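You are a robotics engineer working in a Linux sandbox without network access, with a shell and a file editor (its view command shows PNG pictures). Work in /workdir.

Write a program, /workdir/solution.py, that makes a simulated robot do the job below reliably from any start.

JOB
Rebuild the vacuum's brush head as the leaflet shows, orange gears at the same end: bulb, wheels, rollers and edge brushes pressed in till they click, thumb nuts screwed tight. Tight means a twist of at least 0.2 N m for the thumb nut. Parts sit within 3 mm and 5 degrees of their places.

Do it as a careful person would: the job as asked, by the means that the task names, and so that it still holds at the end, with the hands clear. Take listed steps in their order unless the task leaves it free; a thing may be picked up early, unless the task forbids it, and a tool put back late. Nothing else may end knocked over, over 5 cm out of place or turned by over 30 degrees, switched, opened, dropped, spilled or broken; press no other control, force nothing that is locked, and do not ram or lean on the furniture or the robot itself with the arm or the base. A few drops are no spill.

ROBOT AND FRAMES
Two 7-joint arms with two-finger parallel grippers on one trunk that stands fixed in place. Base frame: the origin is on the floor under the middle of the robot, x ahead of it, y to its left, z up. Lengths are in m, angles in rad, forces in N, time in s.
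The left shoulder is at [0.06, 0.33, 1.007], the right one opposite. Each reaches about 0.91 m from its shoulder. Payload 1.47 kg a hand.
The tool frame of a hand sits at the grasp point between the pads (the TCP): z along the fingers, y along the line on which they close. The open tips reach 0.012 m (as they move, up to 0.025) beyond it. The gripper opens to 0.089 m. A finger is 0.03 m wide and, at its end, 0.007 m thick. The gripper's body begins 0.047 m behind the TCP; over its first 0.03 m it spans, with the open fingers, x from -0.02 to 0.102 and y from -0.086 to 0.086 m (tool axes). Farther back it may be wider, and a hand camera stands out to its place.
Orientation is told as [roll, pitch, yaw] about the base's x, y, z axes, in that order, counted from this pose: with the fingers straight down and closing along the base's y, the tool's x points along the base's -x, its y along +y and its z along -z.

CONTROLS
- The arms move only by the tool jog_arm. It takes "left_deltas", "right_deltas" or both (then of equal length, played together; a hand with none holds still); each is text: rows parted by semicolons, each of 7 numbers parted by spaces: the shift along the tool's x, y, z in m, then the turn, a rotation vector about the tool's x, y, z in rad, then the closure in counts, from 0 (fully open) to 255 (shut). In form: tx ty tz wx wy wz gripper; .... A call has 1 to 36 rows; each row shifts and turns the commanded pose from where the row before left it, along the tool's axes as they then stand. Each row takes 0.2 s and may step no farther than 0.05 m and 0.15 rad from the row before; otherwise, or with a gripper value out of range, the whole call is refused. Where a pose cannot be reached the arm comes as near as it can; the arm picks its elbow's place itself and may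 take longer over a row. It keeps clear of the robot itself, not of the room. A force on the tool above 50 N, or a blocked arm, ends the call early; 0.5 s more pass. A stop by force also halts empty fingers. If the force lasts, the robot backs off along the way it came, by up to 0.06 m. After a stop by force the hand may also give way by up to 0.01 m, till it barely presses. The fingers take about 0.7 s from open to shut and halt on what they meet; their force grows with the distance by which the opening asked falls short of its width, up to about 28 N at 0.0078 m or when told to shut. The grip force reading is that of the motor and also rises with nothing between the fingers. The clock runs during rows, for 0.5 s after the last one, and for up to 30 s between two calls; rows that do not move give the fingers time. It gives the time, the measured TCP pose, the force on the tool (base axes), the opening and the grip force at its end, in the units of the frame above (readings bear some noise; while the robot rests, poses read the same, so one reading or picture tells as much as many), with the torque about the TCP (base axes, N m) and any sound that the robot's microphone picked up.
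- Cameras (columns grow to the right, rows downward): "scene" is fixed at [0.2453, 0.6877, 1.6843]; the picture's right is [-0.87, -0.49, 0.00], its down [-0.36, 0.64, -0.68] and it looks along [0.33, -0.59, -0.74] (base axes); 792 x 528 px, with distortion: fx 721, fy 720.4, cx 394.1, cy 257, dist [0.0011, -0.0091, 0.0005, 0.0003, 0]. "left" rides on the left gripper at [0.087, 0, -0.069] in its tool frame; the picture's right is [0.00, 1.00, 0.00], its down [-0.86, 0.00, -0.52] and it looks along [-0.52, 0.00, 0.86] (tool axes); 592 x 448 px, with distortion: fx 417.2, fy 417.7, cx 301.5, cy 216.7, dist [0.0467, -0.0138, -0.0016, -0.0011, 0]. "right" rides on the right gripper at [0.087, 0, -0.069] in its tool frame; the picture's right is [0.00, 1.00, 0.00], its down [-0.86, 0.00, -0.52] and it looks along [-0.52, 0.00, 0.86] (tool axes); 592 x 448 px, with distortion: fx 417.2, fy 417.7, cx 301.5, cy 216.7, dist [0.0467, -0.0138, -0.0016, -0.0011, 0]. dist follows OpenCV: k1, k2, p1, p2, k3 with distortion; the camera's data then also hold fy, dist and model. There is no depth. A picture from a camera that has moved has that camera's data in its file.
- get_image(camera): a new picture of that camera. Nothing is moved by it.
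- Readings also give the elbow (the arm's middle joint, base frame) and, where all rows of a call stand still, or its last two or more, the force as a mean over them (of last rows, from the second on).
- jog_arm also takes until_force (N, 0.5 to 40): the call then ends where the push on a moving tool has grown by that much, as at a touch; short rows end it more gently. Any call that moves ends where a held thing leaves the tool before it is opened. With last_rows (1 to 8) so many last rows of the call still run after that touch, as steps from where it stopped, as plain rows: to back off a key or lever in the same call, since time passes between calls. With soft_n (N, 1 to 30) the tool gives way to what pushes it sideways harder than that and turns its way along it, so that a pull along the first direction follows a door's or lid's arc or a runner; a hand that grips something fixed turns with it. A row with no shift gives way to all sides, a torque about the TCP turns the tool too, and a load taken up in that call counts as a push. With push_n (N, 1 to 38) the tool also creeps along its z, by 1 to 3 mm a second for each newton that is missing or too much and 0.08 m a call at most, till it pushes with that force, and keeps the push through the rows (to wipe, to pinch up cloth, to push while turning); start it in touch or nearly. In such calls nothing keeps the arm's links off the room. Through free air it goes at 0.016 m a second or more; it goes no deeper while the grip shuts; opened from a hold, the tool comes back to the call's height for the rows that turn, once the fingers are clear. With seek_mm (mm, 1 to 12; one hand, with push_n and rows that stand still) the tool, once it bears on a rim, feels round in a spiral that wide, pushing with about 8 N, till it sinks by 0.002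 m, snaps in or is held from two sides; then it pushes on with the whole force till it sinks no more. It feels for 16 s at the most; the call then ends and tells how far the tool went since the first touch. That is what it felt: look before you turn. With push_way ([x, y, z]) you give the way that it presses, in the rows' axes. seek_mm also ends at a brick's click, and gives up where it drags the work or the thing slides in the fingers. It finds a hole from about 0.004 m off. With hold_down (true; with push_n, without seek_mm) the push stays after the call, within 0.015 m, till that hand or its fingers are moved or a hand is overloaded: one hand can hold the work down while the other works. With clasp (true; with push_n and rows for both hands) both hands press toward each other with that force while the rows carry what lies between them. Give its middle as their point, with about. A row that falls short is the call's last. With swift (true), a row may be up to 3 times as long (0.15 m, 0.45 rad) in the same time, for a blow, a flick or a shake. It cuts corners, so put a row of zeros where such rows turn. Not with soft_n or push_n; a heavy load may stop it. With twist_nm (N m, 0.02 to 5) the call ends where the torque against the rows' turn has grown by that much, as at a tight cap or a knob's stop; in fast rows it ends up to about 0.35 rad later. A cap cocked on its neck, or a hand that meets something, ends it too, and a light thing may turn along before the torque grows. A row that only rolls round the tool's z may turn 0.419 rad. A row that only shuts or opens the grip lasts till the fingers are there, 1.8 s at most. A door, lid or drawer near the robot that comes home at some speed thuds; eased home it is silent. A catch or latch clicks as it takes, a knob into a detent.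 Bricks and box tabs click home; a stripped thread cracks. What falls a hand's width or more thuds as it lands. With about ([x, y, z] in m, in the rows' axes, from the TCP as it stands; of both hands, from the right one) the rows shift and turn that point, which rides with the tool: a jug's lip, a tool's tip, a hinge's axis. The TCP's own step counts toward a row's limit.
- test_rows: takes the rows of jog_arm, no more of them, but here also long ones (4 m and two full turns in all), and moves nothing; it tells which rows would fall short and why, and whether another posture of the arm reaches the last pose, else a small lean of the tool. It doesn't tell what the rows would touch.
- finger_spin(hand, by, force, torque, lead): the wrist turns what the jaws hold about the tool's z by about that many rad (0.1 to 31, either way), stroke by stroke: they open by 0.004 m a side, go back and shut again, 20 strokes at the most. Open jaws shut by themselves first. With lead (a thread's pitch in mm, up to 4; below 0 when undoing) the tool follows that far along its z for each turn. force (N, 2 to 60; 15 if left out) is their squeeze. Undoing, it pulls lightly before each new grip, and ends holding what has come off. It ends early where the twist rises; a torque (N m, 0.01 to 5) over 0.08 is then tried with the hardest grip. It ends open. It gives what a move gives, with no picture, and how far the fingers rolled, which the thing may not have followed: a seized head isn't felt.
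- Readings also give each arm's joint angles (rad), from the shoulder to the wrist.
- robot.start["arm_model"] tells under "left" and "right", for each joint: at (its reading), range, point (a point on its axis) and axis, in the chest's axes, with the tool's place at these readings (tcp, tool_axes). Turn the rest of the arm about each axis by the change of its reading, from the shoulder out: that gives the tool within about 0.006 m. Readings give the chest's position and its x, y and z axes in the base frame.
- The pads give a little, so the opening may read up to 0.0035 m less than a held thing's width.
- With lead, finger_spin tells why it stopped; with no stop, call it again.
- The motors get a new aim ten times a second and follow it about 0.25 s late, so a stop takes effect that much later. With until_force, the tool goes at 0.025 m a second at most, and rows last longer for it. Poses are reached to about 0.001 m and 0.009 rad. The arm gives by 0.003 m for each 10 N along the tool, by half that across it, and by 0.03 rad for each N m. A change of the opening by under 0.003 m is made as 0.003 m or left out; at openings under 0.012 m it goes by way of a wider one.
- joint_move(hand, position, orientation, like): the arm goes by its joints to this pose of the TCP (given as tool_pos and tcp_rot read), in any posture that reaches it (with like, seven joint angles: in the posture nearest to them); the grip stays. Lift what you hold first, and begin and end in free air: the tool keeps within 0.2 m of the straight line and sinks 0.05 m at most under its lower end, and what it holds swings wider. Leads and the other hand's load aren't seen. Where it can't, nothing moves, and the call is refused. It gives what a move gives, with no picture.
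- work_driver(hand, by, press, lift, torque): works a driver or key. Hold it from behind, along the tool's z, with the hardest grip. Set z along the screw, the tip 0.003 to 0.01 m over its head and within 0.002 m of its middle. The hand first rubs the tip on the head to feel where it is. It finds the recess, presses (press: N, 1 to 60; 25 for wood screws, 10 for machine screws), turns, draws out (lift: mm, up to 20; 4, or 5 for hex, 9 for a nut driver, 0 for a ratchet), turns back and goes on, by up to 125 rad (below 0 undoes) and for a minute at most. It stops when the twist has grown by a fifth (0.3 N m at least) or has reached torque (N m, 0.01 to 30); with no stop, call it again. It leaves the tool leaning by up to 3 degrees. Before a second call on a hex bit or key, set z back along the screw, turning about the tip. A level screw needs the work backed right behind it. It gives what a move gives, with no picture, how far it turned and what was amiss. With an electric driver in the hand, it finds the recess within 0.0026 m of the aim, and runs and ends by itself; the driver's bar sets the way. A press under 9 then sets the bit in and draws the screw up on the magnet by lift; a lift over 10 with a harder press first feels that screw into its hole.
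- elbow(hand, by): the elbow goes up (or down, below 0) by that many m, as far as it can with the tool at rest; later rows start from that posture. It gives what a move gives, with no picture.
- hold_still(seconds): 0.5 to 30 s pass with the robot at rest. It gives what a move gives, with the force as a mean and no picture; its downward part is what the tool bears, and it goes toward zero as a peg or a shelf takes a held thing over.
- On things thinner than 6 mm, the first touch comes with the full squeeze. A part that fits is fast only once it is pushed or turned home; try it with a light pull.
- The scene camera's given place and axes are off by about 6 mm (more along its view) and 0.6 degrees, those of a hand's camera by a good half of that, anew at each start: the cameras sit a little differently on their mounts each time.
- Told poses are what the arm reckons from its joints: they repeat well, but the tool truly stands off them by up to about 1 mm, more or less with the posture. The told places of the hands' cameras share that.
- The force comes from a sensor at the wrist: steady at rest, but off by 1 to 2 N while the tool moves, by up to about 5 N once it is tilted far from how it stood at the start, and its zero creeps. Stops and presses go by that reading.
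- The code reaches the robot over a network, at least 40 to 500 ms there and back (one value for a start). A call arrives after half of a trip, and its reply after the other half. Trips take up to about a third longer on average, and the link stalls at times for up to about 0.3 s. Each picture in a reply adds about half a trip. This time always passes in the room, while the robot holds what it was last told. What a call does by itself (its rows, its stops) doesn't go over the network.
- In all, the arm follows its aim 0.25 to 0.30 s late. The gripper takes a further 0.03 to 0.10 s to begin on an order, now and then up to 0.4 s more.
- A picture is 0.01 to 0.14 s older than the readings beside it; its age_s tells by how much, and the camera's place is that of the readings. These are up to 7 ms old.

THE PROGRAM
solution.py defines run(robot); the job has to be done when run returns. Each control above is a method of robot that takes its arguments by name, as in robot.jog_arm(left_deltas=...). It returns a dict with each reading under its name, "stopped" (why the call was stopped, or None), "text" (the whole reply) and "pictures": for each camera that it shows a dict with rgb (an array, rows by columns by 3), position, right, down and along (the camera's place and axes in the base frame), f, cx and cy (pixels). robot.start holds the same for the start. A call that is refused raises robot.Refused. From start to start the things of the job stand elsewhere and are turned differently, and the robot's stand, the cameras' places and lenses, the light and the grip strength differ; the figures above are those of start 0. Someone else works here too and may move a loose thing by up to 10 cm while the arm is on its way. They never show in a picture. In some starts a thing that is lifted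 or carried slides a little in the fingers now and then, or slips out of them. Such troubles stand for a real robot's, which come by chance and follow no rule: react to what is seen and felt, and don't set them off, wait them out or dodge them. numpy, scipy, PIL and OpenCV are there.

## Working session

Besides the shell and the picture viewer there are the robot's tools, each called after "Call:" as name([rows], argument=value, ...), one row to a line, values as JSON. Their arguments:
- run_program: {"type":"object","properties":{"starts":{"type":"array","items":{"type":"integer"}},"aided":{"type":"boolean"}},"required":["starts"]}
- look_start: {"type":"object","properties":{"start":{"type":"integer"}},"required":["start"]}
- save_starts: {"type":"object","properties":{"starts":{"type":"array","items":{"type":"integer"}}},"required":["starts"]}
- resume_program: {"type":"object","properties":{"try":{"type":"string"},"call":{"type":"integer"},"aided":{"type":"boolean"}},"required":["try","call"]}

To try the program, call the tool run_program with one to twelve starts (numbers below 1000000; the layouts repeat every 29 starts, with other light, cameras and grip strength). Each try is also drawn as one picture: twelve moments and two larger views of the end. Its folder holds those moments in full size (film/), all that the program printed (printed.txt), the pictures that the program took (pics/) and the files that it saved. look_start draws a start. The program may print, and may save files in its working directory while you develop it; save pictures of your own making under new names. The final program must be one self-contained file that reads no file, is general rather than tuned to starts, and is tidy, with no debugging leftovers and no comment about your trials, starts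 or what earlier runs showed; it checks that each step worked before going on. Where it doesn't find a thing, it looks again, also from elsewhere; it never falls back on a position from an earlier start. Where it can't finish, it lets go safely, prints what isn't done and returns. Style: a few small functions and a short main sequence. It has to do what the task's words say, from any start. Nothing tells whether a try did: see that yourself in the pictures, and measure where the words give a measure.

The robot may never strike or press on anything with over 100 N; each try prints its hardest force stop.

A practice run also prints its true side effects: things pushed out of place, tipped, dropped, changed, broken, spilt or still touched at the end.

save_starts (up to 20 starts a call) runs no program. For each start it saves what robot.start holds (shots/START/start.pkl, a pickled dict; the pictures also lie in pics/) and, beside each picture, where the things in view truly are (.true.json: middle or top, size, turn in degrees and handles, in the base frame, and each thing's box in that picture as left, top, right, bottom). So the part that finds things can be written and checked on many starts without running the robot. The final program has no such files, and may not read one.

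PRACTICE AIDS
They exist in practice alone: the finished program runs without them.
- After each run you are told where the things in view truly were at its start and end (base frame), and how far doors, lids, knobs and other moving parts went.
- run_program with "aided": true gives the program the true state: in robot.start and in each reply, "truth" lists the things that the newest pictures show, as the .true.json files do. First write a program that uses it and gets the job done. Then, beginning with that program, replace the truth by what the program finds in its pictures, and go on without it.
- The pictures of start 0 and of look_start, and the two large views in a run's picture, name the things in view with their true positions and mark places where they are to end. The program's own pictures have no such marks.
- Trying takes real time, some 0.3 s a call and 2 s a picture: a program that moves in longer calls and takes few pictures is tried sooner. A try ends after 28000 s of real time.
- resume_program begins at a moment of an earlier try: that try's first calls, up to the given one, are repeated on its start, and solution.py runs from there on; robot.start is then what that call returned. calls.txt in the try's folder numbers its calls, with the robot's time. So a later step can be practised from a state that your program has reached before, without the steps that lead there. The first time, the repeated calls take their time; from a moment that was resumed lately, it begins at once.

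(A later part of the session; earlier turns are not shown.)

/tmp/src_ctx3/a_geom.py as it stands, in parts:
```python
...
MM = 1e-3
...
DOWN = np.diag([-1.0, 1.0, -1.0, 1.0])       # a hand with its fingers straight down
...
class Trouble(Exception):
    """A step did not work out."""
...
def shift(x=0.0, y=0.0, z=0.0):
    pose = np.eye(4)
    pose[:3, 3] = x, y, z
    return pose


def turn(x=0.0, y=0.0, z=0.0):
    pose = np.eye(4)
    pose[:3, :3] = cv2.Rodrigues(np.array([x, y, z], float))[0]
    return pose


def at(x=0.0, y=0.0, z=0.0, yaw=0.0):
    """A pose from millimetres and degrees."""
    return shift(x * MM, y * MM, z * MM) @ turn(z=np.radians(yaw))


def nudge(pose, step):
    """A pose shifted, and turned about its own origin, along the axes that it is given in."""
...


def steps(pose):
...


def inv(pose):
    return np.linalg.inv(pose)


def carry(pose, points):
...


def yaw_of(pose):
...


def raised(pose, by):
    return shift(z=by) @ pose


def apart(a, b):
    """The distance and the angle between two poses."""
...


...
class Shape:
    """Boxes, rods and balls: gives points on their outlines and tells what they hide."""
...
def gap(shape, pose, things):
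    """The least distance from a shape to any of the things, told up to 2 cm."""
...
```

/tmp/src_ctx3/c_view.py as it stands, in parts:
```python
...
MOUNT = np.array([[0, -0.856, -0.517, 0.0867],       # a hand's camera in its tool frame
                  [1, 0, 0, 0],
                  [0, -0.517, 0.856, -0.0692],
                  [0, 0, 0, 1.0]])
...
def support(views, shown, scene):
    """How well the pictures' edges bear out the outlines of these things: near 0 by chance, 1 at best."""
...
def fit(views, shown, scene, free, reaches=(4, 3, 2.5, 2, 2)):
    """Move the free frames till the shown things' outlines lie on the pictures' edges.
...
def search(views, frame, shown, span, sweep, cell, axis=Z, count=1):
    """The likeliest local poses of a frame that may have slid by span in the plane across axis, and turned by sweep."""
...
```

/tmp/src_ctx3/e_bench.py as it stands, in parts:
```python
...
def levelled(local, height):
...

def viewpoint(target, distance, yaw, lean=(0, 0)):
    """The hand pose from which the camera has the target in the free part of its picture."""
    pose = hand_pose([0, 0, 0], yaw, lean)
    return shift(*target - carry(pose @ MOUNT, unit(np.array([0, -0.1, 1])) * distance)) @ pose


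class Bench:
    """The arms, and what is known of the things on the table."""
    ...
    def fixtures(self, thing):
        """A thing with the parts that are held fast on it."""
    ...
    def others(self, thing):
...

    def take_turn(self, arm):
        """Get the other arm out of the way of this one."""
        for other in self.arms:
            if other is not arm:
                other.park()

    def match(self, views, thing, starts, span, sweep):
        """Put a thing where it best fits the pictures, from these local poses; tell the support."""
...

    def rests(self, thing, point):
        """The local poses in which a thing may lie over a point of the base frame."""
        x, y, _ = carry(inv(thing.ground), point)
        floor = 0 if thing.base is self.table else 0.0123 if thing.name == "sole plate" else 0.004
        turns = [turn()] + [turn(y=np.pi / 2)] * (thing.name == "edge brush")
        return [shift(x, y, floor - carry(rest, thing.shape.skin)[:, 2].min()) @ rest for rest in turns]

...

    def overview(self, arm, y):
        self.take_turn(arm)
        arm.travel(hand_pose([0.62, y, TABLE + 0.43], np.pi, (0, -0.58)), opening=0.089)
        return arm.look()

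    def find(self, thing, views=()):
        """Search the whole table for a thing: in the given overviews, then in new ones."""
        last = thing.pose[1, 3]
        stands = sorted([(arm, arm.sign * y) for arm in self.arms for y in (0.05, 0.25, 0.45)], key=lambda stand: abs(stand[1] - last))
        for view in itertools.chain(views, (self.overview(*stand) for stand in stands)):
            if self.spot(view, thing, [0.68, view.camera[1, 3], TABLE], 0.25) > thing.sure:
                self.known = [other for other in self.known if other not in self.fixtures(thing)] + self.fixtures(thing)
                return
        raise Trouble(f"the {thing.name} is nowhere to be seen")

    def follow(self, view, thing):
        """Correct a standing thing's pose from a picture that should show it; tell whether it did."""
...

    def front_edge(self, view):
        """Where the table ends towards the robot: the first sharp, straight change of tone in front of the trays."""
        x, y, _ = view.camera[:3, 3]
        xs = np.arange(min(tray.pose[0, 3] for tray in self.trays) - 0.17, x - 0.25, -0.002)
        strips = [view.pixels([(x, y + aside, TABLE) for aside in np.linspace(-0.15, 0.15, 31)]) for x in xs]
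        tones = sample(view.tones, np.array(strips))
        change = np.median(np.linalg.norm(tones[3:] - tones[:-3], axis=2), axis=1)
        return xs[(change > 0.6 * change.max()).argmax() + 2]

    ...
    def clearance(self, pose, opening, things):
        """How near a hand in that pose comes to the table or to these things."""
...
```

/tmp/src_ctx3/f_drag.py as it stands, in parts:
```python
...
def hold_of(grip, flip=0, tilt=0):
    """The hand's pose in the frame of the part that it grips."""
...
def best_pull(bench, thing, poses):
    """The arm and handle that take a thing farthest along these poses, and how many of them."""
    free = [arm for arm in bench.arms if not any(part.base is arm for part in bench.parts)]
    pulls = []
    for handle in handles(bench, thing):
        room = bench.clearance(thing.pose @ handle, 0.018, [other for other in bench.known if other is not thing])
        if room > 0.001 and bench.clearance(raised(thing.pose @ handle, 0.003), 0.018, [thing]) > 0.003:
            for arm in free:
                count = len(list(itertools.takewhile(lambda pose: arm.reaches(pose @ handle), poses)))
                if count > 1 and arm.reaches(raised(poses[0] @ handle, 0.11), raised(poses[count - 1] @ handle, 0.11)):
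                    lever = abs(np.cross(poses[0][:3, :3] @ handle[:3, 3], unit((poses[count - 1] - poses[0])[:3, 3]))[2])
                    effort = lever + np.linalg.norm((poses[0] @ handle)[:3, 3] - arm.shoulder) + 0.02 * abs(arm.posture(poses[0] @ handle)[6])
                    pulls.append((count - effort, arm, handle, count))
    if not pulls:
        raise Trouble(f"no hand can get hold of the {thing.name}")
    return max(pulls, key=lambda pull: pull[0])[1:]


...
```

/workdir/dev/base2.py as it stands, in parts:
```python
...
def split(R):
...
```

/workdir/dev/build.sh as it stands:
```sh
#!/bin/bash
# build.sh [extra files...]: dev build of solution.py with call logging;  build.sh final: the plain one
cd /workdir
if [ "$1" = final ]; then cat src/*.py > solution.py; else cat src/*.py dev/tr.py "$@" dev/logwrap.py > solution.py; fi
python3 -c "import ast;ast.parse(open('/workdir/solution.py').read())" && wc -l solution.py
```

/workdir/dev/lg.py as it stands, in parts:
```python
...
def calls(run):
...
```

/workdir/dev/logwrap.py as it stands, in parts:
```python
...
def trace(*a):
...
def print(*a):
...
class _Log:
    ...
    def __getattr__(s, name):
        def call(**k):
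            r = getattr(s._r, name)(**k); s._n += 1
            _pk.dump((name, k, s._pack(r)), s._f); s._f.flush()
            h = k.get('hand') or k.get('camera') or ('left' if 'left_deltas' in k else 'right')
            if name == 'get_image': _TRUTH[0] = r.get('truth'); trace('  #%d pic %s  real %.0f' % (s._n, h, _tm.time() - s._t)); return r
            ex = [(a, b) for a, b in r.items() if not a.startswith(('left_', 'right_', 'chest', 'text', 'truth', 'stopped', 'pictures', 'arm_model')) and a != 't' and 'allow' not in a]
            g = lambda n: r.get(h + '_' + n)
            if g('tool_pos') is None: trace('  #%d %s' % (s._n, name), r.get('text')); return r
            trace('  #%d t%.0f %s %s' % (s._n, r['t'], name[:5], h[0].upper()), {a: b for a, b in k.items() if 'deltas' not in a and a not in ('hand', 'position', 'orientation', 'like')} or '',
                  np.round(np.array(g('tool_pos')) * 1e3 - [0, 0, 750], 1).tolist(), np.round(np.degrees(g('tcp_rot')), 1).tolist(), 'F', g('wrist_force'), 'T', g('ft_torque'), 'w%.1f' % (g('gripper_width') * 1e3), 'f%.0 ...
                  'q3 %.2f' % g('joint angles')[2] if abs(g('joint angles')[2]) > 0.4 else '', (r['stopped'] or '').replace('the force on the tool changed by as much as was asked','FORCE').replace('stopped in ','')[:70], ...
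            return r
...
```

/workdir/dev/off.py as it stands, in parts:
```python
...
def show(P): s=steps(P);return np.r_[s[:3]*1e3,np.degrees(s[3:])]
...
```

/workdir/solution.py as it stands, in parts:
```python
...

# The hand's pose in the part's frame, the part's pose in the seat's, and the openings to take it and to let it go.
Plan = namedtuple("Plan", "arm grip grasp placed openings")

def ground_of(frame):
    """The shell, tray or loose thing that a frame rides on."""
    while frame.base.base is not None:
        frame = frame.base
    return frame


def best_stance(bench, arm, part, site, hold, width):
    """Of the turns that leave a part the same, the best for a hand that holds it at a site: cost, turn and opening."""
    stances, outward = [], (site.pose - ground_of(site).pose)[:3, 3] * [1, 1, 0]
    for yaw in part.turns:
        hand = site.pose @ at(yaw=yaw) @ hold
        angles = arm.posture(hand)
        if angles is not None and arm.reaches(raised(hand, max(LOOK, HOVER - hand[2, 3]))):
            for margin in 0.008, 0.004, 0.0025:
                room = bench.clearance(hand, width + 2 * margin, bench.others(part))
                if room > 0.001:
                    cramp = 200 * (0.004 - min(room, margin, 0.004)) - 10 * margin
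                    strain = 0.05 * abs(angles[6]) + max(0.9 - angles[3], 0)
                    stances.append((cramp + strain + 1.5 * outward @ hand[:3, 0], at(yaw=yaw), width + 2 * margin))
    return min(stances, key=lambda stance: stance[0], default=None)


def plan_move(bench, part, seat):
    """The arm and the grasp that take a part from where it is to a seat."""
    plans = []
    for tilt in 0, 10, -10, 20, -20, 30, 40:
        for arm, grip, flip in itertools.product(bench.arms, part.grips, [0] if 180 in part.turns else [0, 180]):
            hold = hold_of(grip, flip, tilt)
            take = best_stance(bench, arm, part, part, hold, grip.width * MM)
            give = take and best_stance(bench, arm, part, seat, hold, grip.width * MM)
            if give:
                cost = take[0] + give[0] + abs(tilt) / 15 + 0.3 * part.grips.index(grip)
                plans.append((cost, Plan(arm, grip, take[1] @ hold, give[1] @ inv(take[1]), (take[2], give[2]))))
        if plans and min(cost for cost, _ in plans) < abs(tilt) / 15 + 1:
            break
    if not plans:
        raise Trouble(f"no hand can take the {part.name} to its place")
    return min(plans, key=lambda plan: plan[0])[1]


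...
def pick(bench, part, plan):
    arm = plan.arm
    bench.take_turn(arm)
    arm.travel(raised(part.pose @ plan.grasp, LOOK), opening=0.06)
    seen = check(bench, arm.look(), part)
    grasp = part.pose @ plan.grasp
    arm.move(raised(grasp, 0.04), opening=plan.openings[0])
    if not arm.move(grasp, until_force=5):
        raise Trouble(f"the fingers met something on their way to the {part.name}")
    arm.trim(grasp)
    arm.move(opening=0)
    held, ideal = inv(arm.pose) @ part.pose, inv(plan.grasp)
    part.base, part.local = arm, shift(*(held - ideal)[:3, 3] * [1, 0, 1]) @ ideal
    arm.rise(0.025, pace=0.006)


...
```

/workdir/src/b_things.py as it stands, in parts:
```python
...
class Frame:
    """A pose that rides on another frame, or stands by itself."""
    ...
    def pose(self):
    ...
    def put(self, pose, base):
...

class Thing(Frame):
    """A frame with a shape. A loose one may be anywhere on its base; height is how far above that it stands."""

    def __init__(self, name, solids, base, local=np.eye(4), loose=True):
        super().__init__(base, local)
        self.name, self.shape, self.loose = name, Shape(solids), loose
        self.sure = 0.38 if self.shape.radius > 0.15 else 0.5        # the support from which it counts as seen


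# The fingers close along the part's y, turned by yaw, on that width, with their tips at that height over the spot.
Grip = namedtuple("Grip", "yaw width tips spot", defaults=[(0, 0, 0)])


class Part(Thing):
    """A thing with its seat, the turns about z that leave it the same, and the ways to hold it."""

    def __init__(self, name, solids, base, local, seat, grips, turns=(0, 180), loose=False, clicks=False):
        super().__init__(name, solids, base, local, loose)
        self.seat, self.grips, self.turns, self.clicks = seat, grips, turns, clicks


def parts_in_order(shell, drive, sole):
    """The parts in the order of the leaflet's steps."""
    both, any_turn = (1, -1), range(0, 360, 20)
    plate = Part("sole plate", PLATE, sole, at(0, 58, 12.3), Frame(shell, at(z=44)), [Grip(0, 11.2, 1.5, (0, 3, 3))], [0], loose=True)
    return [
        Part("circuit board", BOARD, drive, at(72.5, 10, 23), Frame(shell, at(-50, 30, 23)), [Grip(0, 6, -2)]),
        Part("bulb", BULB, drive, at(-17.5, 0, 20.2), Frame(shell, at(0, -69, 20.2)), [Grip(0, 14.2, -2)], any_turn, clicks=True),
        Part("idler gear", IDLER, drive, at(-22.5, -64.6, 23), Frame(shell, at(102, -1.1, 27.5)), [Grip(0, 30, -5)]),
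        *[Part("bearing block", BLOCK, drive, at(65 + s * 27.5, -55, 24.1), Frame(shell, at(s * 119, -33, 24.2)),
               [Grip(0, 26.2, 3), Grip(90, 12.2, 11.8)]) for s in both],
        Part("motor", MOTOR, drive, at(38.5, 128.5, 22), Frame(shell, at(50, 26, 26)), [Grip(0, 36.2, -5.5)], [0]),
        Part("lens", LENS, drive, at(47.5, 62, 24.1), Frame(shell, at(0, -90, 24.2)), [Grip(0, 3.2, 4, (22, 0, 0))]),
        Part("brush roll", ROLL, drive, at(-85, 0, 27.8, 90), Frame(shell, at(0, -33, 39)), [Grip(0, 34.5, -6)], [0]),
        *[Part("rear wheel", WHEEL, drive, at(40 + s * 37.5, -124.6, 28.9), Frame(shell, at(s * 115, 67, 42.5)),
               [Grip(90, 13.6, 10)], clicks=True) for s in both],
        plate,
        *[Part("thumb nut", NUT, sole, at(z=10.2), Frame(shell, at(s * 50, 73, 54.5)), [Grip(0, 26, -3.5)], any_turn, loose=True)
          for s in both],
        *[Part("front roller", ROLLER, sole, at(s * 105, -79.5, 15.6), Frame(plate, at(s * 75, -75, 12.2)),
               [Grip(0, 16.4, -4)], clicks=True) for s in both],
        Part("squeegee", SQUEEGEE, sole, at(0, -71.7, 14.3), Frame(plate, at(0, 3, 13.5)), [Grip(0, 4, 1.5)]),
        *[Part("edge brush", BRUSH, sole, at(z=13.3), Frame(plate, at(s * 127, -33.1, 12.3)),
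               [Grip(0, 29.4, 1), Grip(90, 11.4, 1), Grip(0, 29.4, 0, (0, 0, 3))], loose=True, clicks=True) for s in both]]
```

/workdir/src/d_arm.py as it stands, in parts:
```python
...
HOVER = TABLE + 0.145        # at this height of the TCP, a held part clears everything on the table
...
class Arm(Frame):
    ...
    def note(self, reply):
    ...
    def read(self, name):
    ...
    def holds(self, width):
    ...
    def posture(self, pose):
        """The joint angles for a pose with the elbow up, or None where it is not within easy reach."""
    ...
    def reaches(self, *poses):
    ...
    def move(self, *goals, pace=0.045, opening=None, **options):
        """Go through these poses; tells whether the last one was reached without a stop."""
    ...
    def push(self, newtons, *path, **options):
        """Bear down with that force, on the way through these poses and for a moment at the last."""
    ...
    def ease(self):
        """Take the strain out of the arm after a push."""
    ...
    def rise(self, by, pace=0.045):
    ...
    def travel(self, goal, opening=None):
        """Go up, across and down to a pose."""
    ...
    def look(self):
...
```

```bash
cd /workdir && python3 - <<'E'
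p='/workdir/src/b_things.py';s=open(p).read()
s=s.replace("[Grip(0, 6, -2)]),","[Grip(0, 6, -2)], [0]),")
open(p,'w').write(s)

p='/workdir/src/e_bench.py';s=open(p).read()
s=s.replace('''    def take_turn(self, arm):''','''    def free_arms(self):
        return [arm for arm in self.arms if not any(part.base is arm for part in self.parts)]

    def take_turn(self, arm):''')
s=s.replace("for arm in self.arms for y in (0.05, 0.25, 0.45)]","for arm in self.free_arms() for y in (0.05, 0.25, 0.45)]")
a=s.index("    def rests(self");b=s.index("    def overview(")
s=s[:a]+'''    def floor_at(self, thing, point):
        """What a thing over a point would lie on, and how far above that one's origin."""
        floors = [(self.table, 0)]
        if thing in self.parts:
            floors += [(tray, 0.0123 if thing is self.plate else 0.004) for tray in self.trays] + [(self.shell, 0.0042), (self.plate, 0.003)]
        return [(base, height) for base, height in floors if base is self.table or base is not thing and base in self.known
                and (np.abs(carry(inv(base.pose), point)) < base.shape.skin.max(0))[:2].all()][-1]

    def spot(self, view, thing, point, span):
        """Search one picture round a point for a thing, lying or standing in any turn; tell the support."""
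        before = thing.pose, thing.base
        for _ in range(2):
            thing.base, floor = self.floor_at(thing, point)
            x, y, _ = carry(inv(thing.ground), point)
            rests = [shift(x, y, floor - carry(rest, thing.shape.skin)[:, 2].min()) @ rest for rest in thing.rests]
            score = self.match([view], thing, rests, span, 0 if thing.name == "thumb nut" else np.pi)
            point, span = thing.pose[:3, 3], 0.015
            if score > thing.sure and self.floor_at(thing, point) == (thing.base, floor):
                thing.put(min((thing.pose @ at(yaw=yaw) for yaw in thing.turns), key=lambda pose: apart(pose, before[0])[1]), thing.base)
                return True
        thing.put(*before)
        return False

'''+s[b:]
s=s.replace("0.25) > thing.sure:","0.25):")
s=s.replace('''    def front_edge(''','''    def sees(self, view, part):
        """Whether a picture shows a part in the holder or seat that it should be in."""
        fit([view], [part], self.known, {part: (1, 1, 0.5, 2, 2, 2)})
        return support([view], [part], self.known) > 0.33

    def locate(self, view, part):
        """Correct a resting part's pose from a picture that should show it, or else search for it."""
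        ground = ground_of(part)
        if ground is not part and not self.follow(view, ground):
            self.find(ground)
        elif part.loose or not self.sees(view, part):
            part.loose = True
            if not any(self.spot(view, part, part.pose[:3, 3], span) for span in (0.015, 0.12)):
                self.find(part)

    def front_edge(''')
s=s.replace('''def viewpoint(''','''def ground_of(frame):
    """The shell, tray or loose thing that a frame rides on."""
    while frame.base.base is not None:
        frame = frame.base
    return frame


def viewpoint(''')
open(p,'w').write(s)

p='/workdir/src/f_drag.py';s=open(p).read()
s=s.replace("""    free = [arm for arm in bench.arms if not any(part.base is arm for part in bench.parts)]
""","").replace("for arm in free:","for arm in bench.free_arms():")
open(p,'w').write(s)

p='/workdir/src/b_things.py';s=open(p).read()
a=s.index("class Thing(Frame)");b=s.index("def parts_in_order")
s=s[:a]+'''class Thing(Frame):
    """A frame with a shape, the turns about z that leave it the same, and the attitudes in which it may rest."""

    def __init__(self, name, solids, base, local=np.eye(4), turns=(0,), rests=()):
        super().__init__(base, local)
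        self.name, self.shape, self.turns, self.rests = name, Shape(solids), turns, [turn(), *rests]
        self.sure = 0.38 if self.shape.radius > 0.15 else 0.5        # the support from which it counts as seen


# The fingers close along the part's y, turned by yaw, on that width, with their tips at that height over the spot.
Grip = namedtuple("Grip", "yaw width tips spot", defaults=[(0, 0, 0)])


class Part(Thing):
    """A thing with its seat and the ways to hold it. A loose one is not in a holder or a seat."""

    def __init__(self, name, solids, base, local, seat, grips, turns=(0, 180), rests=(), loose=False, clicks=False):
        super().__init__(name, solids, base, local, turns, rests)
        self.seat, self.grips, self.loose, self.clicks = seat, grips, loose, clicks


'''+s[b:]
s=s.replace("Grip(0, 29.4, 0, (0, 0, 3))], loose=True","Grip(0, 29.4, 0, (0, 0, 3))], rests=[turn(y=np.pi / 2)], loose=True")
open(p,'w').write(s)
E
cat > src/g_parts.py <<'E'


# ---------------------------------------------------------------- planning a part's move

LOOK = 0.075                 # how far over a grasp or a seat the hand stops to look

# The hand's pose in the part's frame, the part's pose in the site's, and the openings to take it and to let it go.
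Plan = namedtuple("Plan", "arm grip grasp site placed openings")


def best_stance(bench, arm, part, site, hold, width):
    """Of the turns that leave a part the same, the best for a hand that holds it at a site: cost, turn and opening."""
    stances, outward = [], (site.pose - ground_of(site).pose)[:3, 3] * [1, 1, 0]
    for yaw in part.turns:
        hand = site.pose @ at(yaw=yaw) @ hold
        angles = arm.posture(hand) if hand[2, 2] < -0.4 else None
        if angles is not None and arm.reaches(raised(hand, max(LOOK, HOVER - hand[2, 3]))):
            for margin in 0.008, 0.004, 0.0025:
                room = bench.clearance(hand, width + 2 * margin, bench.others(part))
                if room > 0.001:
                    cramp = 200 * (0.004 - min(room, margin, 0.004)) - 10 * margin
                    strain = 0.05 * abs(angles[6]) + max(0.9 - angles[3], 0) + 3 * max(0.6 - angles[5], 0)
                    stances.append((cramp + strain + 1.5 * outward @ hand[:3, 0], at(yaw=yaw), width + 2 * margin))
                    if room >= 0.004:
                        break
    return min(stances, key=lambda stance: stance[0], default=None)


def plan_move(bench, part, sites, tilts):
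    """The arm and the grasp that take a part from where it is to one of the sites, if there is any."""
    plans = []
    for rank, tilt in enumerate(tilts):
        for arm, grip, flip in itertools.product(bench.arms, part.grips, [0] if 180 in part.turns else [0, 180]):
            hold = hold_of(grip, flip, tilt)
            take = best_stance(bench, arm, part, part, hold, grip.width * MM)
            for site in sites if take else []:
                give = best_stance(bench, arm, part, site, hold, grip.width * MM)
                if give:
                    cost = take[0] + give[0] + 0.4 * rank + 0.3 * part.grips.index(grip)
                    plans.append((cost, Plan(arm, grip, take[1] @ hold, site, give[1] @ inv(take[1]), (take[2], give[2]))))
        if any(cost < 0.4 * rank + 1 for cost, _ in plans):
            break
    return min(plans, key=lambda plan: plan[0], default=(0, None))[1]


def spare_sites(bench, part, attitude):
    """Free places on the sole tray where a part may be set down in that attitude."""
    height = 0.004 - carry(attitude, part.shape.skin)[:, 2].min()
    spots = [Frame(bench.trays[1], at(x, -15, height / MM)) for x in (-35, 35)]
    parts = [other for other in bench.others(part) if other in bench.parts]
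    return [Frame(spot.base, spot.local @ at(yaw=yaw) @ attitude)
            for spot in spots if gap(part.shape, spot.pose, parts) > 0.015 for yaw in range(0, 360, 45)]


def next_move(bench, part):
    """Take a part to its seat; if it lies on its side, stand it up first, or else lay it where that can be done."""
    if part.pose[2, 2] > 0.7:
        plan = plan_move(bench, part, [part.seat], (0, 10, -10, 20, -20, 30, 40))
    else:
        plan = (plan_move(bench, part, spare_sites(bench, part, turn(y=-0.26)), (70, -35))
                or plan_move(bench, part, spare_sites(bench, part, turn(y=-np.pi / 2)), (90, 100, 110, 120)))
    if not plan:
        raise Trouble(f"no hand can take the {part.name} to its place")
    return plan


# ---------------------------------------------------------------- picking and placing

def approach(bench, part):
    """Plan a part's move and bring the hand over it, till a picture from there shows it where it was expected."""
    for _ in range(5):
        plan, expected = next_move(bench, part), part.pose
        over = raised(expected @ plan.grasp, LOOK)
        bench.take_turn(plan.arm)
        plan.arm.travel(over, opening=0.06)
        bench.locate(plan.arm.look(), part)
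        if (apart(part.pose, expected) < [0.006, 0.15]).all() and apart(plan.arm.pose, over)[0] < 0.01:
            return plan
    raise Trouble(f"the {part.name} is never where it was last seen")


def pick(bench, part):
    plan = approach(bench, part)
    arm, grasp, ideal = plan.arm, part.pose @ plan.grasp, inv(plan.grasp)
    arm.move(raised(grasp, 0.035), opening=plan.openings[0])
    if not arm.move(grasp, until_force=5) and apart(arm.pose, grasp)[0] > 0.003:
        raise Trouble(f"the fingers met something on their way to the {part.name}")
    arm.move(opening=0)
    if not arm.holds(plan.grip.width * MM):
        raise Trouble(f"the fingers did not get hold of the {part.name}")
    part.base, part.local = arm, shift(*(inv(arm.pose) @ part.pose - ideal)[:3, 3] * [1, 0, 1]) @ ideal
    arm.rise(0.025, pace=0.006)
    return plan


def held_pose(part, plan, lift=0):
    """Where the hand has to be for the part in it to be that far over its site."""
    return raised(plan.site.pose @ plan.placed @ inv(part.local), lift)


def height_of(part, plan):
    return (part.pose - plan.site.pose)[2, 3]


def check_hold(bench, view, part, plan):
    """Make sure that a part is still in the fingers, and notice if it has slid there."""
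    if not plan.arm.holds(plan.grip.width * MM):
        raise Trouble(f"the {part.name} slipped out of the fingers")
    results = [(support([view], [part], bench.known) + 0.15, part.local)]
    for part.local in [part.local] + search([view], part, [part], 0.012, 0.2, 0.001, Y, count=3):
        fit([view], [part], bench.known, {part: (1.5, 0.3, 2, 1, 3, 0.7)})
        results.append((support([view], [part], bench.known), part.local))
    part.local = max(results, key=lambda result: result[0])[1]


def line_up(bench, part, plan):
    """Bring a held part just over its site, by sight."""
    arm, ground = plan.arm, ground_of(plan.site)
    for _ in range(4):
        over = held_pose(part, plan, LOOK)
        if not arm.reaches(over):
            raise Trouble(f"the place for the {part.name} is out of reach")
        bench.take_turn(arm)
        arm.travel(over)
        view = arm.look()
        check_hold(bench, view, part, plan)
        if not bench.follow(view, ground):
            bench.find(ground)
        elif apart(over, held_pose(part, plan, LOOK))[0] < 0.015:
            break
    entry = next(lift for lift in np.arange(0, 1, 0.002) if gap(part.shape, raised(plan.site.pose, lift), bench.others(part)) > 0.003)
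    arm.move(held_pose(part, plan, entry + 0.004))
    fit([arm.look()], bench.fixtures(ground), bench.known, {ground: (1, 1, 0.3, 0.1, 0.1, 0.4)})
    arm.move(held_pose(part, plan, entry))


def lower(part, plan):
    """Lower a held part straight down till it bears; tell how far over its site it stays."""
    plan.arm.move(raised(plan.arm.aim, -height_of(part, plan) - 0.005), pace=0.002, until_force=4)
    return height_of(part, plan)


def rub(part, plan, reach):
    """Rub a held part lightly round on what it bears on, so that it drops into an opening nearby."""
    start, swing = plan.arm.pose, 0.7 * reach / max(part.shape.radius, 0.05)
    plan.arm.push(4, *[nudge(start, size * np.array([reach * np.cos(0.8 * k), reach * np.sin(0.8 * k), 0, 0, 0, swing * np.sin(0.5 * k)]))
                       for k, size in enumerate(np.r_[np.linspace(0.4, 1, 23), 0])])
    plan.arm.ease()


def insert(bench, part, plan):
    """Get a held part down into its seat."""
    arm, clicks = plan.arm, plan.arm.clicks
    bottom = 0.0105 if part.name == "thumb nut" else 0
    line_up(bench, part, plan)
    for reach, tolerance in (0, 0.003), (0.002, 0.003), (0.003, 0.003), (0.004, 0.0055):
        if reach:
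            rub(part, plan, reach)
        if lower(part, plan) < bottom + tolerance or arm.clicks > clicks:
            return
    raise Trouble(f"the {part.name} would not go into its seat")


def let_go(part, plan):
    part.put(plan.site.pose @ plan.placed, plan.site.base)
    part.loose = plan.site is not part.seat
    plan.arm.move(opening=plan.openings[1])
    plan.arm.rise(0.026, pace=0.005)


def press(part, plan):
    """Press on a part with the shut fingers, harder and harder, till it clicks."""
    arm, clicks = plan.arm, plan.arm.clicks
    over = raised(part.pose @ plan.grasp, 0.026)
    arm.move(over, opening=0)
    arm.move(raised(over, -0.03), pace=0.003, until_force=4)
    for newtons in 15, 24, 32, 38, 42, 45, 47, 48, 48:
        if newtons <= 38:
            arm.push(newtons, shift(*(over - arm.pose)[:2, 3], 0) @ arm.pose, soft_n=1)
        else:
            arm.rise(min(np.linalg.norm(arm.read("wrist_force")) - newtons, 0) / 1800, pace=0.001)
        if arm.clicks > clicks:
            break
    arm.ease()
    arm.move(raised(over, 0.01), pace=0.01)


def screw(part, plan):
    """Run a nut down its stud till it is tight."""
    arm, rolled = plan.arm, 0
    for _ in range(5):
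        arm.note(arm.robot.finger_spin(hand=arm.side, by=31, force=25, torque=0.3, lead=1.0))
        arm.aim, rolled = arm.pose, rolled + arm.reply.get("fingers rolled", 0)
        if arm.reply["stopped"]:
            break
    return "torque asked" in (arm.reply["stopped"] or "")


def inspect(bench, part, plan):
    """Whether a part is seen to sit in its seat, looked at from aside."""
    arm = plan.arm
    views = [nudge(raised(part.pose @ plan.grasp, LOOK), np.eye(6)[5] * swing) for swing in (0.7, -0.7, 0)]
    arm.travel(next(pose for pose in views if arm.reaches(pose)), opening=0.06)
    view = arm.look()
    if not bench.follow(view, bench.shell):
        bench.find(bench.shell)
        return inspect(bench, part, plan)
    return bench.sees(view, part)


def install(bench, part):
    """Take a part to its seat and make it fast there."""
    while True:
        plan = pick(bench, part)
        if plan.site is part.seat:
            break
        line_up(bench, part, plan)
        lower(part, plan)
        let_go(part, plan)
        part.local = levelled(part.local, part.local[2, 3]) if part.pose[2, 2] > 0.7 else part.local
    clicks = plan.arm.clicks
    insert(bench, part, plan)
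    if part.name == "thumb nut":
        screw(part, plan)
    let_go(part, plan)
    for _ in range(2 * part.clicks):
        if plan.arm.clicks == clicks:
            press(part, plan)
    inspect(bench, part, plan)
E
cat > dev/tr.py <<'E'


# ---- development only: tracing and checkpoints
def _wrap(cls, name, fmt):
    f = getattr(cls, name) if cls else globals()[name]
    def g(*a, **k):
        r = f(*a, **k); trace('    ' + name, fmt(r, *a, **k)); return r
    setattr(cls, name, g) if cls else globals().__setitem__(name, g)
def _show(P):
    s = steps(P); return np.round(np.r_[s[:3] * 1e3, np.degrees(s[3:])], 1).tolist()
def _true(p):
    T = [t for t in _TRUTH[0] or [] if p.name.split()[-1] in t['name'] and 'tray' not in t['name']]
    if not T: return ''
    t = min(T, key=lambda t: np.linalg.norm(t['centre'] - p.pose[:3, 3]))
    return 'true %s yaw %s tilt %s' % (np.round((t['centre'] - p.pose[:3, 3]) * 1e3, 1).tolist(), t['yaw'], t['tilt'])
_TRUTH = [None]
_wrap(Bench, 'match', lambda r, s, v, t, st, sp, sw: '%s span %.3f -> %.2f %s' % (t.name, sp, r, _show(t.local)) if sp != 0.018 else '.')
_wrap(Bench, 'calibrate', lambda r, s, a: (r, _show(inv(MOUNT) @ a.mount.local), _show(s.shell.local)))
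_wrap(Bench, 'sees', lambda r, s, v, p: '%s %s %.2f local %s %s' % (p.name, r, support([v], [p], s.known), _show(p.local), _true(p)))
_wrap(Bench, 'locate', lambda r, s, v, p: '%s local %s %s' % (p.name, _show(p.local), _true(p)))
_wrap(None, 'next_move', lambda r, b, p: '=== %s %s %s grasp %s open %s %s' % (p.name, r.arm.side, tuple(r.grip), _show(r.grasp @ DOWN), np.round(r.openings, 3), '' if r.site is p.seat else 'SPARE %s' % _show(r.site.local)))
def _frames(b): return [b.table, b.shell, *b.trays, *b.parts, *b.arms, *[a.mount for a in b.arms], *[p.seat for p in b.parts]]
def save(b, tag=''):
    F = _frames(b); ix = lambda f: None if f is None else [i for i, g in enumerate(F) if g is f][0]
    r = b.arms[0].robot
    st = dict(frames=[(ix(f.base), f.local, getattr(f, 'loose', None)) for f in F], known=[ix(f) for f in b.known],
              arms=[(a.aim, a.closure) for a in b.arms], start={k: v for k, v in _START[0].items() if k != 'pictures'},
              extra={k: v for k, v in b.__dict__.items() if k in ('edge', 'origins')})
    _pk.dump(st, open('state%d.pkl' % r._n, 'wb')); trace('--- state', r._n, tag)
_START = [None]
def load(robot, path):
    st = _pk.load(open(path, 'rb')); now = robot.start; robot.start = _START[0] = st['start']; b = Bench(robot); F = _frames(b)
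    for f, (base, local, loose) in zip(F[:-len(b.parts)], st['frames']):
        f.base, f.local = None if base is None else F[base], local
        if loose is not None: f.loose = loose
    b.known = [F[i] for i in st['known']]; b.__dict__.update(st['extra']); robot._n = int(path.split('state')[-1][:-4])
    for a, (aim, cl) in zip(b.arms, st['arms']):
        a.aim, a.closure = aim, cl
        if a.side + '_tool_pos' in now: a.note(now)
        else: a.local = aim
    return b
_hold = check_hold
def check_hold(b, v, p, pl):
    l0, s0 = p.local, support([v], [p], b.known); _hold(b, v, p, pl)
    trace('    check_hold %s %.2f' % (p.name, s0), '' if p.local is l0 else 'SLID %.2f %s' % (support([v], [p], b.known), np.round(np.r_[(p.local - l0)[:3, 3] * 1e3, _show(p.local @ inv(l0))[3:]], 1).tolist()), _true(p))
_wrap(None, 'lower', lambda r, p, pl: '%s HIGH %.1f' % (p.name, r * 1e3))
_wrap(None, 'rub', lambda r, p, pl, reach: '%s %.3f RUBBED %.1f' % (p.name, reach, height_of(p, pl) * 1e3))
E
sed -i "s/{a: b for a, b in k.items() if 'deltas' not in a and a not in ('hand', 'position', 'orientation', 'like')}/{a: b for a, b in k.items() if 'deltas' not in a and a not in ('hand', 'position', 'orientation', 'like', 'push_way')}/" dev/logwrap.py
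cat > /tmp/t5.py <<'E'
exec(open('/workdir/dev/off.py').read())
C=calls('/workdir/runs/008_start0/log.pkl')
class R: start=C[0][2]
def rep(b,p):
    t=time.time()
    try:
        r=next_move(b,p)
        print(p.name,r.arm.side,tuple(r.grip),show(r.grasp@DOWN),round(np.degrees(yaw_of(r.placed))),np.array(r.openings)*1e3,round(time.time()-t,1),
              [round(b.clearance(P,o,b.others(p))*1e3,1) for P,o in zip((p.pose@r.grasp,r.site.pose@r.placed@r.grasp),r.openings)], '' if r.site is p.seat else (show(r.site.local),r.arm.posture(r.site.pose@r.placed@r.grasp)))
    except Trouble as e: print(e,round(time.time()-t,1))
for edge in .48,:
    b=Bench(R()); b.shell.local=at(edge*1e3+95,60,0,-90); b.trays[0].local=at(630,365,0,-90); b.trays[1].local=at(670,-385,0,-90)
    b.known=[b.shell,*b.trays,*b.parts]
    for i,p in enumerate([p for p in b.parts if p.name in('thumb nut','edge brush')]): p.local=shift(-.09+.06*i,-.125,0)@p.local
    for i,p in enumerate(b.parts):
        if i==10: b.shell.local=at(edge*1e3+83,-70,0,-90)
        rep(b,p)
        if i==16:
            for yaw in range(0,360,30): p.local=at(30,-125,9.7,yaw)@turn(y=np.pi/2); rep(b,p)
        p.put(p.seat.pose,p.seat.base)
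E
python3 /tmp/t5.py
```

```text
circuit board left (0, 6, -2, (0, 0, 0)) [ 0.    0.   22.97  0.    0.    0.  ] 0 [22. 22.] 0.1 [np.float64(11.1), np.float64(9.2)] 
bulb left (0, 14.2, -2, (0, 0, 0)) [  0.     0.    22.93   0.     0.   -80.  ] -40 [30.2 30.2] 0.7 [np.float64(9.6), np.float64(8.0)] 
idler gear left (0, 30, -5, (0, 0, 0)) [  0.    0.   19.3   0.    0.  180. ] -180 [46. 46.] 0.2 [np.float64(6.4), np.float64(3.9)] 
bearing block left (90, 12.2, 11.8, (0, 0, 0)) [  0.     0.    36.74  -0.    -0.   -90.  ] 0 [28.2 17.2] 0.4 [np.float64(20.0), np.float64(1.5)] 
bearing block left (0, 26.2, 3, (0, 0, 0)) [ 0.    0.   27.53  0.    0.    0.  ] 180 [42.2 42.2] 0.2 [np.float64(16.5), np.float64(2.5)] 
motor left (0, 36.2, -5.5, (0, 0, 0)) [ 0.    0.   18.43  0.    0.    0.  ] 0 [52.2 44.2] 0.2 [np.float64(7.5), np.float64(3.3)] 
lens left (0, 3.2, 4, (22, 0, 0)) [22.    0.   28.98  0.    0.    0.  ] 180 [19.2 11.2] 0.1 [np.float64(16.5), np.float64(4.8)] 
brush roll left (0, 34.5, -6, (0, 0, 0)) [  0.     0.    18.03   0.     0.   180.  ] 0 [50.5 39.5] 0.1 [np.float64(13.8), np.float64(2.8)] 
rear wheel left (90, 13.6, 10, (0, 0, 0)) [  0.     0.    34.93  -0.    -0.   -90.  ] -180 [29.6 29.6] 0.1 [np.float64(8.1), np.float64(6.3)] 
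rear wheel left (90, 13.6, 10, (0, 0, 0)) [  0.     0.    34.93  -0.    -0.   -90.  ] 0 [29.6 29.6] 0.0 [np.float64(8.1), np.float64(6.3)] 
sole plate right (0, 11.2, 1.5, (0, 3, 3)) [ 0.    3.   29.44  0.    0.    0.  ] 0 [27.2 19.2] 0.1 [np.float64(13.3), np.float64(5.5)] 
thumb nut right (0, 26, -3.5, (0, 0, 0)) [   0.      0.     21.04   -0.     -0.   -120.  ] 160 [42. 42.] 1.0 [np.float64(3.8), np.float64(5.1)] 
thumb nut right (0, 26, -3.5, (0, 0, 0)) [   0.      0.     21.04   -0.     -0.   -100.  ] -120 [42. 42.] 1.0 [np.float64(3.8), np.float64(5.1)] 
front roller right (0, 16.4, -4, (0, 0, 0)) [ 0.    0.   20.92  0.    0.    0.  ] 0 [24.4 32.4] 0.1 [np.float64(5.1), np.float64(5.9)] 
front roller right (0, 16.4, -4, (0, 0, 0)) [  0.     0.    20.92   0.     0.   180.  ] 0 [32.4 32.4] 0.1 [np.float64(8.3), np.float64(5.9)] 
squeegee right (0, 4, 1.5, (0, 0, 0)) [  0.     0.    26.48   0.     0.   180.  ] -180 [20. 20.] 0.1 [np.float64(6.1), np.float64(4.9)] 
edge brush right (0, 29.4, 1, (0, 0, 0)) [ 0.    0.   25.34  0.    0.    0.  ] 0 [45.4 45.4] 0.3 [np.float64(6.5), np.float64(4.7)] 
edge brush right (0, 29.4, 1, (0, 0, 0)) [ -23.81    0.      8.67 -103.24    0.    147.45] -180 [45.4 45.4] 0.7 [np.float64(4.3), np.float64(2.5)] (array([ 35.  , -15.  ,  14.45,   0.  , -14.9 ,   0.  ]), array([-0.48,  1.09,  0.  ,  1.09,  0.81,  1.56, -2.33]))
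edge brush right (0, 29.4, 1, (0, 0, 0)) [ -23.81    0.      8.67 -103.24    0.    147.45] -180 [45.4 45.4] 0.6 [np.float64(4.5), np.float64(2.5)] (array([ 35.  , -15.  ,  14.45,   0.  , -14.9 ,   0.  ]), array([-0.48,  1.09,  0.  ,  1.09,  0.81,  1.56, -2.33]))
edge brush right (0, 29.4, 1, (0, 0, 0)) [ -23.81    0.      8.67 -103.24    0.    147.45] -180 [45.4 45.4] 0.6 [np.float64(4.5), np.float64(2.5)] (array([ 35.  , -15.  ,  14.45,   0.  , -14.9 ,   0.  ]), array([-0.48,  1.09,  0.  ,  1.09,  0.81,  1.56, -2.33]))
edge brush right (0, 29.4, 1, (0, 0, 0)) [ -23.81    0.      8.67 -103.24    0.    147.45] -180 [45.4 45.4] 0.6 [np.float64(4.5), np.float64(2.5)] (array([ 35.  , -15.  ,  14.45,   0.  , -14.9 ,   0.  ]), array([-0.48,  1.09,  0.  ,  1.09,  0.81,  1.56, -2.33]))
edge brush right (0, 29.4, 1, (0, 0, 0)) [ -23.81    0.      8.67 -103.24    0.    147.45] -180 [45.4 45.4] 0.6 [np.float64(4.5), np.float64(2.5)] (array([ 35.  , -15.  ,  14.45,   0.  , -14.9 ,   0.  ]), array([-0.48,  1.09,  0.  ,  1.09,  0.81,  1.56, -2.33]))
edge brush right (0, 29.4, 1, (0, 0, 0)) [ -23.81    0.      8.67 -103.24    0.    147.45] -180 [45.4 45.4] 0.7 [np.float64(4.5), np.float64(2.5)] (array([ 35.  , -15.  ,  14.45,   0.  , -14.9 ,   0.  ]), array([-0.48,  1.09,  0.  ,  1.09,  0.81,  1.56, -2.33]))
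edge brush right (0, 29.4, 1, (0, 0, 0)) [ -23.81    0.      8.67 -103.24    0.    147.45] -180 [45.4 45.4] 0.7 [np.float64(4.3), np.float64(2.5)] (array([ 35.  , -15.  ,  14.45,   0.  , -14.9 ,   0.  ]), array([-0.48,  1.09,  0.  ,  1.09,  0.81,  1.56, -2.33]))
edge brush right (0, 29.4, 1, (0, 0, 0)) [ -23.81    0.      8.67 -103.24    0.    147.45] -180 [37.4 45.4] 0.9 [np.float64(3.2), np.float64(2.5)] (array([ 35.  , -15.  ,  14.45,   0.  , -14.9 ,   0.  ]), array([-0.48,  1.09,  0.  ,  1.09,  0.81,  1.56, -2.33]))
edge brush right (0, 29.4, 1, (0, 0, 0)) [ -23.81    0.      8.67 -103.24    0.    147.45] -180 [45.4 45.4] 1.0 [np.float64(4.4), np.float64(2.5)] (array([ 35.  , -15.  ,  14.45,   0.  , -14.9 ,   0.  ]), array([-0.48,  1.09,  0.  ,  1.09,  0.81,  1.56, -2.33]))
no hand can take the edge brush to its place 0.2
edge brush right (0, 29.4, 1, (0, 0, 0)) [ -23.81    0.      8.67 -103.24    0.    147.45] -180 [45.4 45.4] 0.9 [np.float64(4.3), np.float64(2.5)] (array([ 35.  , -15.  ,  14.45,   0.  , -14.9 ,   0.  ]), array([-0.48,  1.09,  0.  ,  1.09,  0.81,  1.56, -2.33]))
edge brush right (0, 29.4, 1, (0, 0, 0)) [ -23.81    0.      8.67 -103.24    0.    147.45] -180 [37.4 45.4] 0.8 [np.float64(3.2), np.float64(2.5)] (array([ 35.  , -15.  ,  14.45,   0.  , -14.9 ,   0.  ]), array([-0.48,  1.09,  0.  ,  1.09,  0.81,  1.56, -2.33]))
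edge brush right (0, 29.4, 1, (0, 0, 0)) [ 0.    0.   25.34  0.    0.    0.  ] 180 [45.4 45.4] 0.3 [np.float64(6.5), np.float64(4.7)] 
```

```bash
cd /workdir && python3 - <<'E'
p='/workdir/src/g_parts.py';s=open(p).read()
s=s.replace("def spare_sites(bench, part, attitude):","def spare_sites(bench, part, attitude, yaws):")
s=s.replace("for yaw in range(0, 360, 45)]","for yaw in yaws]")
s=s.replace("turn(y=-0.26)), (70, -35))","turn(y=-0.26), range(0, 360, 45)), (70, -35))")
s=s.replace("turn(y=-np.pi / 2)), (90, 100, 110, 120)))","turn(y=-np.pi / 2), (0, 180)), (90, -90, -70)))")
open(p,'w').write(s)
p='/workdir/src/b_things.py';s=open(p).read()
s=s.replace("[Grip(0, 3.2, 4, (22, 0, 0))]","[Grip(0, 3.2, 4)]")
open(p,'w').write(s)
E
python3 /tmp/t5.py | cut -c1-230 | sed -n '7p;27p'
cat > dev/ex9.py <<'E'
def run(robot):
    b = load(robot, '/workdir/runs/013_start0/state65.pkl'); L, R = b.arms
    def trial(part, offsets):
        plan = pick(b, part)
        for o in offsets:
            line_up(b, part, plan)
            L.move(nudge(L.aim, np.array([o[0] * MM, o[1] * MM, 0, 0, 0, np.radians(o[2])]))); H = []
            for reach in 0, 0.002, 0.003, 0.004:
                if reach: rub(part, plan, reach); H.append('r%.1f' % (height_of(part, plan) * 1e3))
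                H.append(round(lower(part, plan) * 1e3, 1))
                if H[-1] < 3: break
            print(part.name, o, *H); L.rise(0.05, pace=0.006)
        insert(b, part, plan); let_go(part, plan)
        if part.clicks: press(part, plan)
        print(inspect(b, part, plan))
    trial(b.parts[0], [(1.5, 0, 0), (-1, 1.5, 2)])
    trial(b.parts[1], [(2, 1, 0)])
    trial(b.parts[6], [(1.3, 0, 0), (0, 2, 0), (-0.7, 0, 1.2), (1.5, -1.5, -0.8), (-2, 0, 0)])
    trial(b.parts[2], [(0, 2, 0), (2, -1.5, 0)])
E
dev/build.sh dev/ex9.py
```

```text
lens left (0, 3.2, 4, (0, 0, 0)) [ 0.    0.   28.98  0.    0.    0.  ] 180 [19.2  8.2] 0.3 [np.float64(16.5), np.float64(2.1)] 
edge brush right (0, 29.4, 1, (0, 0, 0)) [-25.34   0.     0.    -0.   -90.    -0.  ] 180 [45.4 45.4] 0.2 [np.float64(8.0), np.float64(8.0)] (array([-35. , -15. ,   9.7,  -0. , -90. ,  -0. ]), array([-0.03,  0.64, -0.  ,  1.69, -0.
1253 solution.py
```

Call:
resume_program(try="013_start0", call=65, aided=true)

```text
start 0: the program crashed; ended at 436 s after 147 calls; force stops 0; side effects: bh lens is still touched; picture: runs/016_start0/film.png
truly, at the start (base frame, m): brush head shell middle [0.698, -0.045, 0.78], turned -89.0 degrees; brush roll middle [0.7, 0.337, 0.778], turned 2.0 degrees; brush motor middle [0.833, 0.208, 0.772], turned -88.0 degrees; idler gear middle [0.638, 0.273, 0.773], turned -88.0 degrees; circuit board middle [0.716, 0.18, 0.773], turned -88.0 degrees; headlamp lens middle [0.767, 0.207, 0.774], turned -88.0 degrees; sole plate middle [0.748, -0.38, 0.771], turned -90.0 degrees; squeegee strip middle [0.618, -0.38, 0.764], turned -90.0 degrees; bearing block middle [0.649, 0.213, 0.774], turned -88.0 degrees; bearing block middle [0.651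, 0.158, 0.774], turned -88.0 degrees; headlamp bulb middle [0.702, 0.27, 0.77], turned -88.0 degrees; rear wheel middle [0.579, 0.246, 0.779], turned -88.0 degrees; front roller middle [0.61, -0.275, 0.766], turned -90.0 degrees; edge brush middle [0.544, -0.304, 0.76], turned 98.0 degrees; thumb nut middle [0.574, -0.354, 0.76], turned -24.0 degrees; rear wheel middle [0.581, 0.171, 0.779], turned -88.0 degrees
truly, at the end (base frame, m): brush head shell middle [0.581, 0.054, 0.78], turned -89.0 degrees; brush roll middle [0.63, 0.448, 0.778], turned 0.0 degrees; brush motor middle [0.757, 0.314, 0.772], turned -90.0 degrees; idler gear middle [0.565, 0.386, 0.773], turned -90.0 degrees; circuit board middle [0.61, 0.105, 0.773], turned -89.0 degrees; headlamp lens middle [0.491, 0.061, 0.814], turned 89.0 degrees; sole plate middle [0.737, -0.383, 0.771], turned -90.0 degrees; squeegee strip middle [0.607, -0.383, 0.764], turned -90.0 degrees; bearing block middle [0.574, 0.326, 0.774], turned -90.0 degrees; bearing block middle [0.573, 0.271, 0.774], turned -90.0 degrees; headlamp bulb middle [0.512, 0.053, 0.77], turned -133.0 degrees; rear wheel middle [0.504, 0.361, 0.779], turned -90.0 degrees; thumb nut middle [0.563, -0.358, 0.76], turned -24.0 degrees; rear wheel middle [0.504, 0.286, 0.779], turned -90.0 degrees; front roller middle [0.6, -0.489, 0.766], turned -90.0 degrees; edge brush middle [0.548, -0.479, 0.763], turned 0.0 degrees
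circuit board (1.5, 0, 0) 11.3 r9.5 -0.7
circuit board (-1, 1.5, 2) 10.9 r-1.0 -1.1
True
bulb (2, 1, 0) 8.5 r0.0 0.0
True
lens (1.3, 0, 0) 0.3
lens (0, 2, 0) 40.2 r18.3 -0.3
lens (-0.7, 0, 1.2) 38.5 r0.3 0.5
lens (1.5, -1.5, -0.8) 40.8 r40.6 40.6 r29.0 0.1
lens (-2, 0, 0) -0.3
Traceback (most recent call last):
  File "solution.py", line 1253, in run
    _START[0] = robot.start; _run(_Log(robot))
                             ~~~~^^^^^^^^^^^^^
  File "solution.py", line 1215, in run
    trial(b.parts[6], [(1.3, 0, 0), (0, 2, 0), (-0.7, 0, 1.2), (1.5, -1.5, -0.8), (-2, 0, 0)])
    ~~~~~^^^^^^^^^^^^^^^^^^^^^^^^^^^^^^^^^^^^^^^^^^^^^^^^^^^^^^^^^^^^^^^^^^^^^^^^^^^^^^^^^^^^^
  File "solution.py", line 1210, in trial
    insert(b, part, plan); let_go(part, plan)
    ~~~~~~^^^^^^^^^^^^^^^
  File "solution.py", line 1082, in insert
    raise Trouble(f"the {part.name} would not go into its seat")
<run_path>.Trouble: the lens would not go into its seat
```

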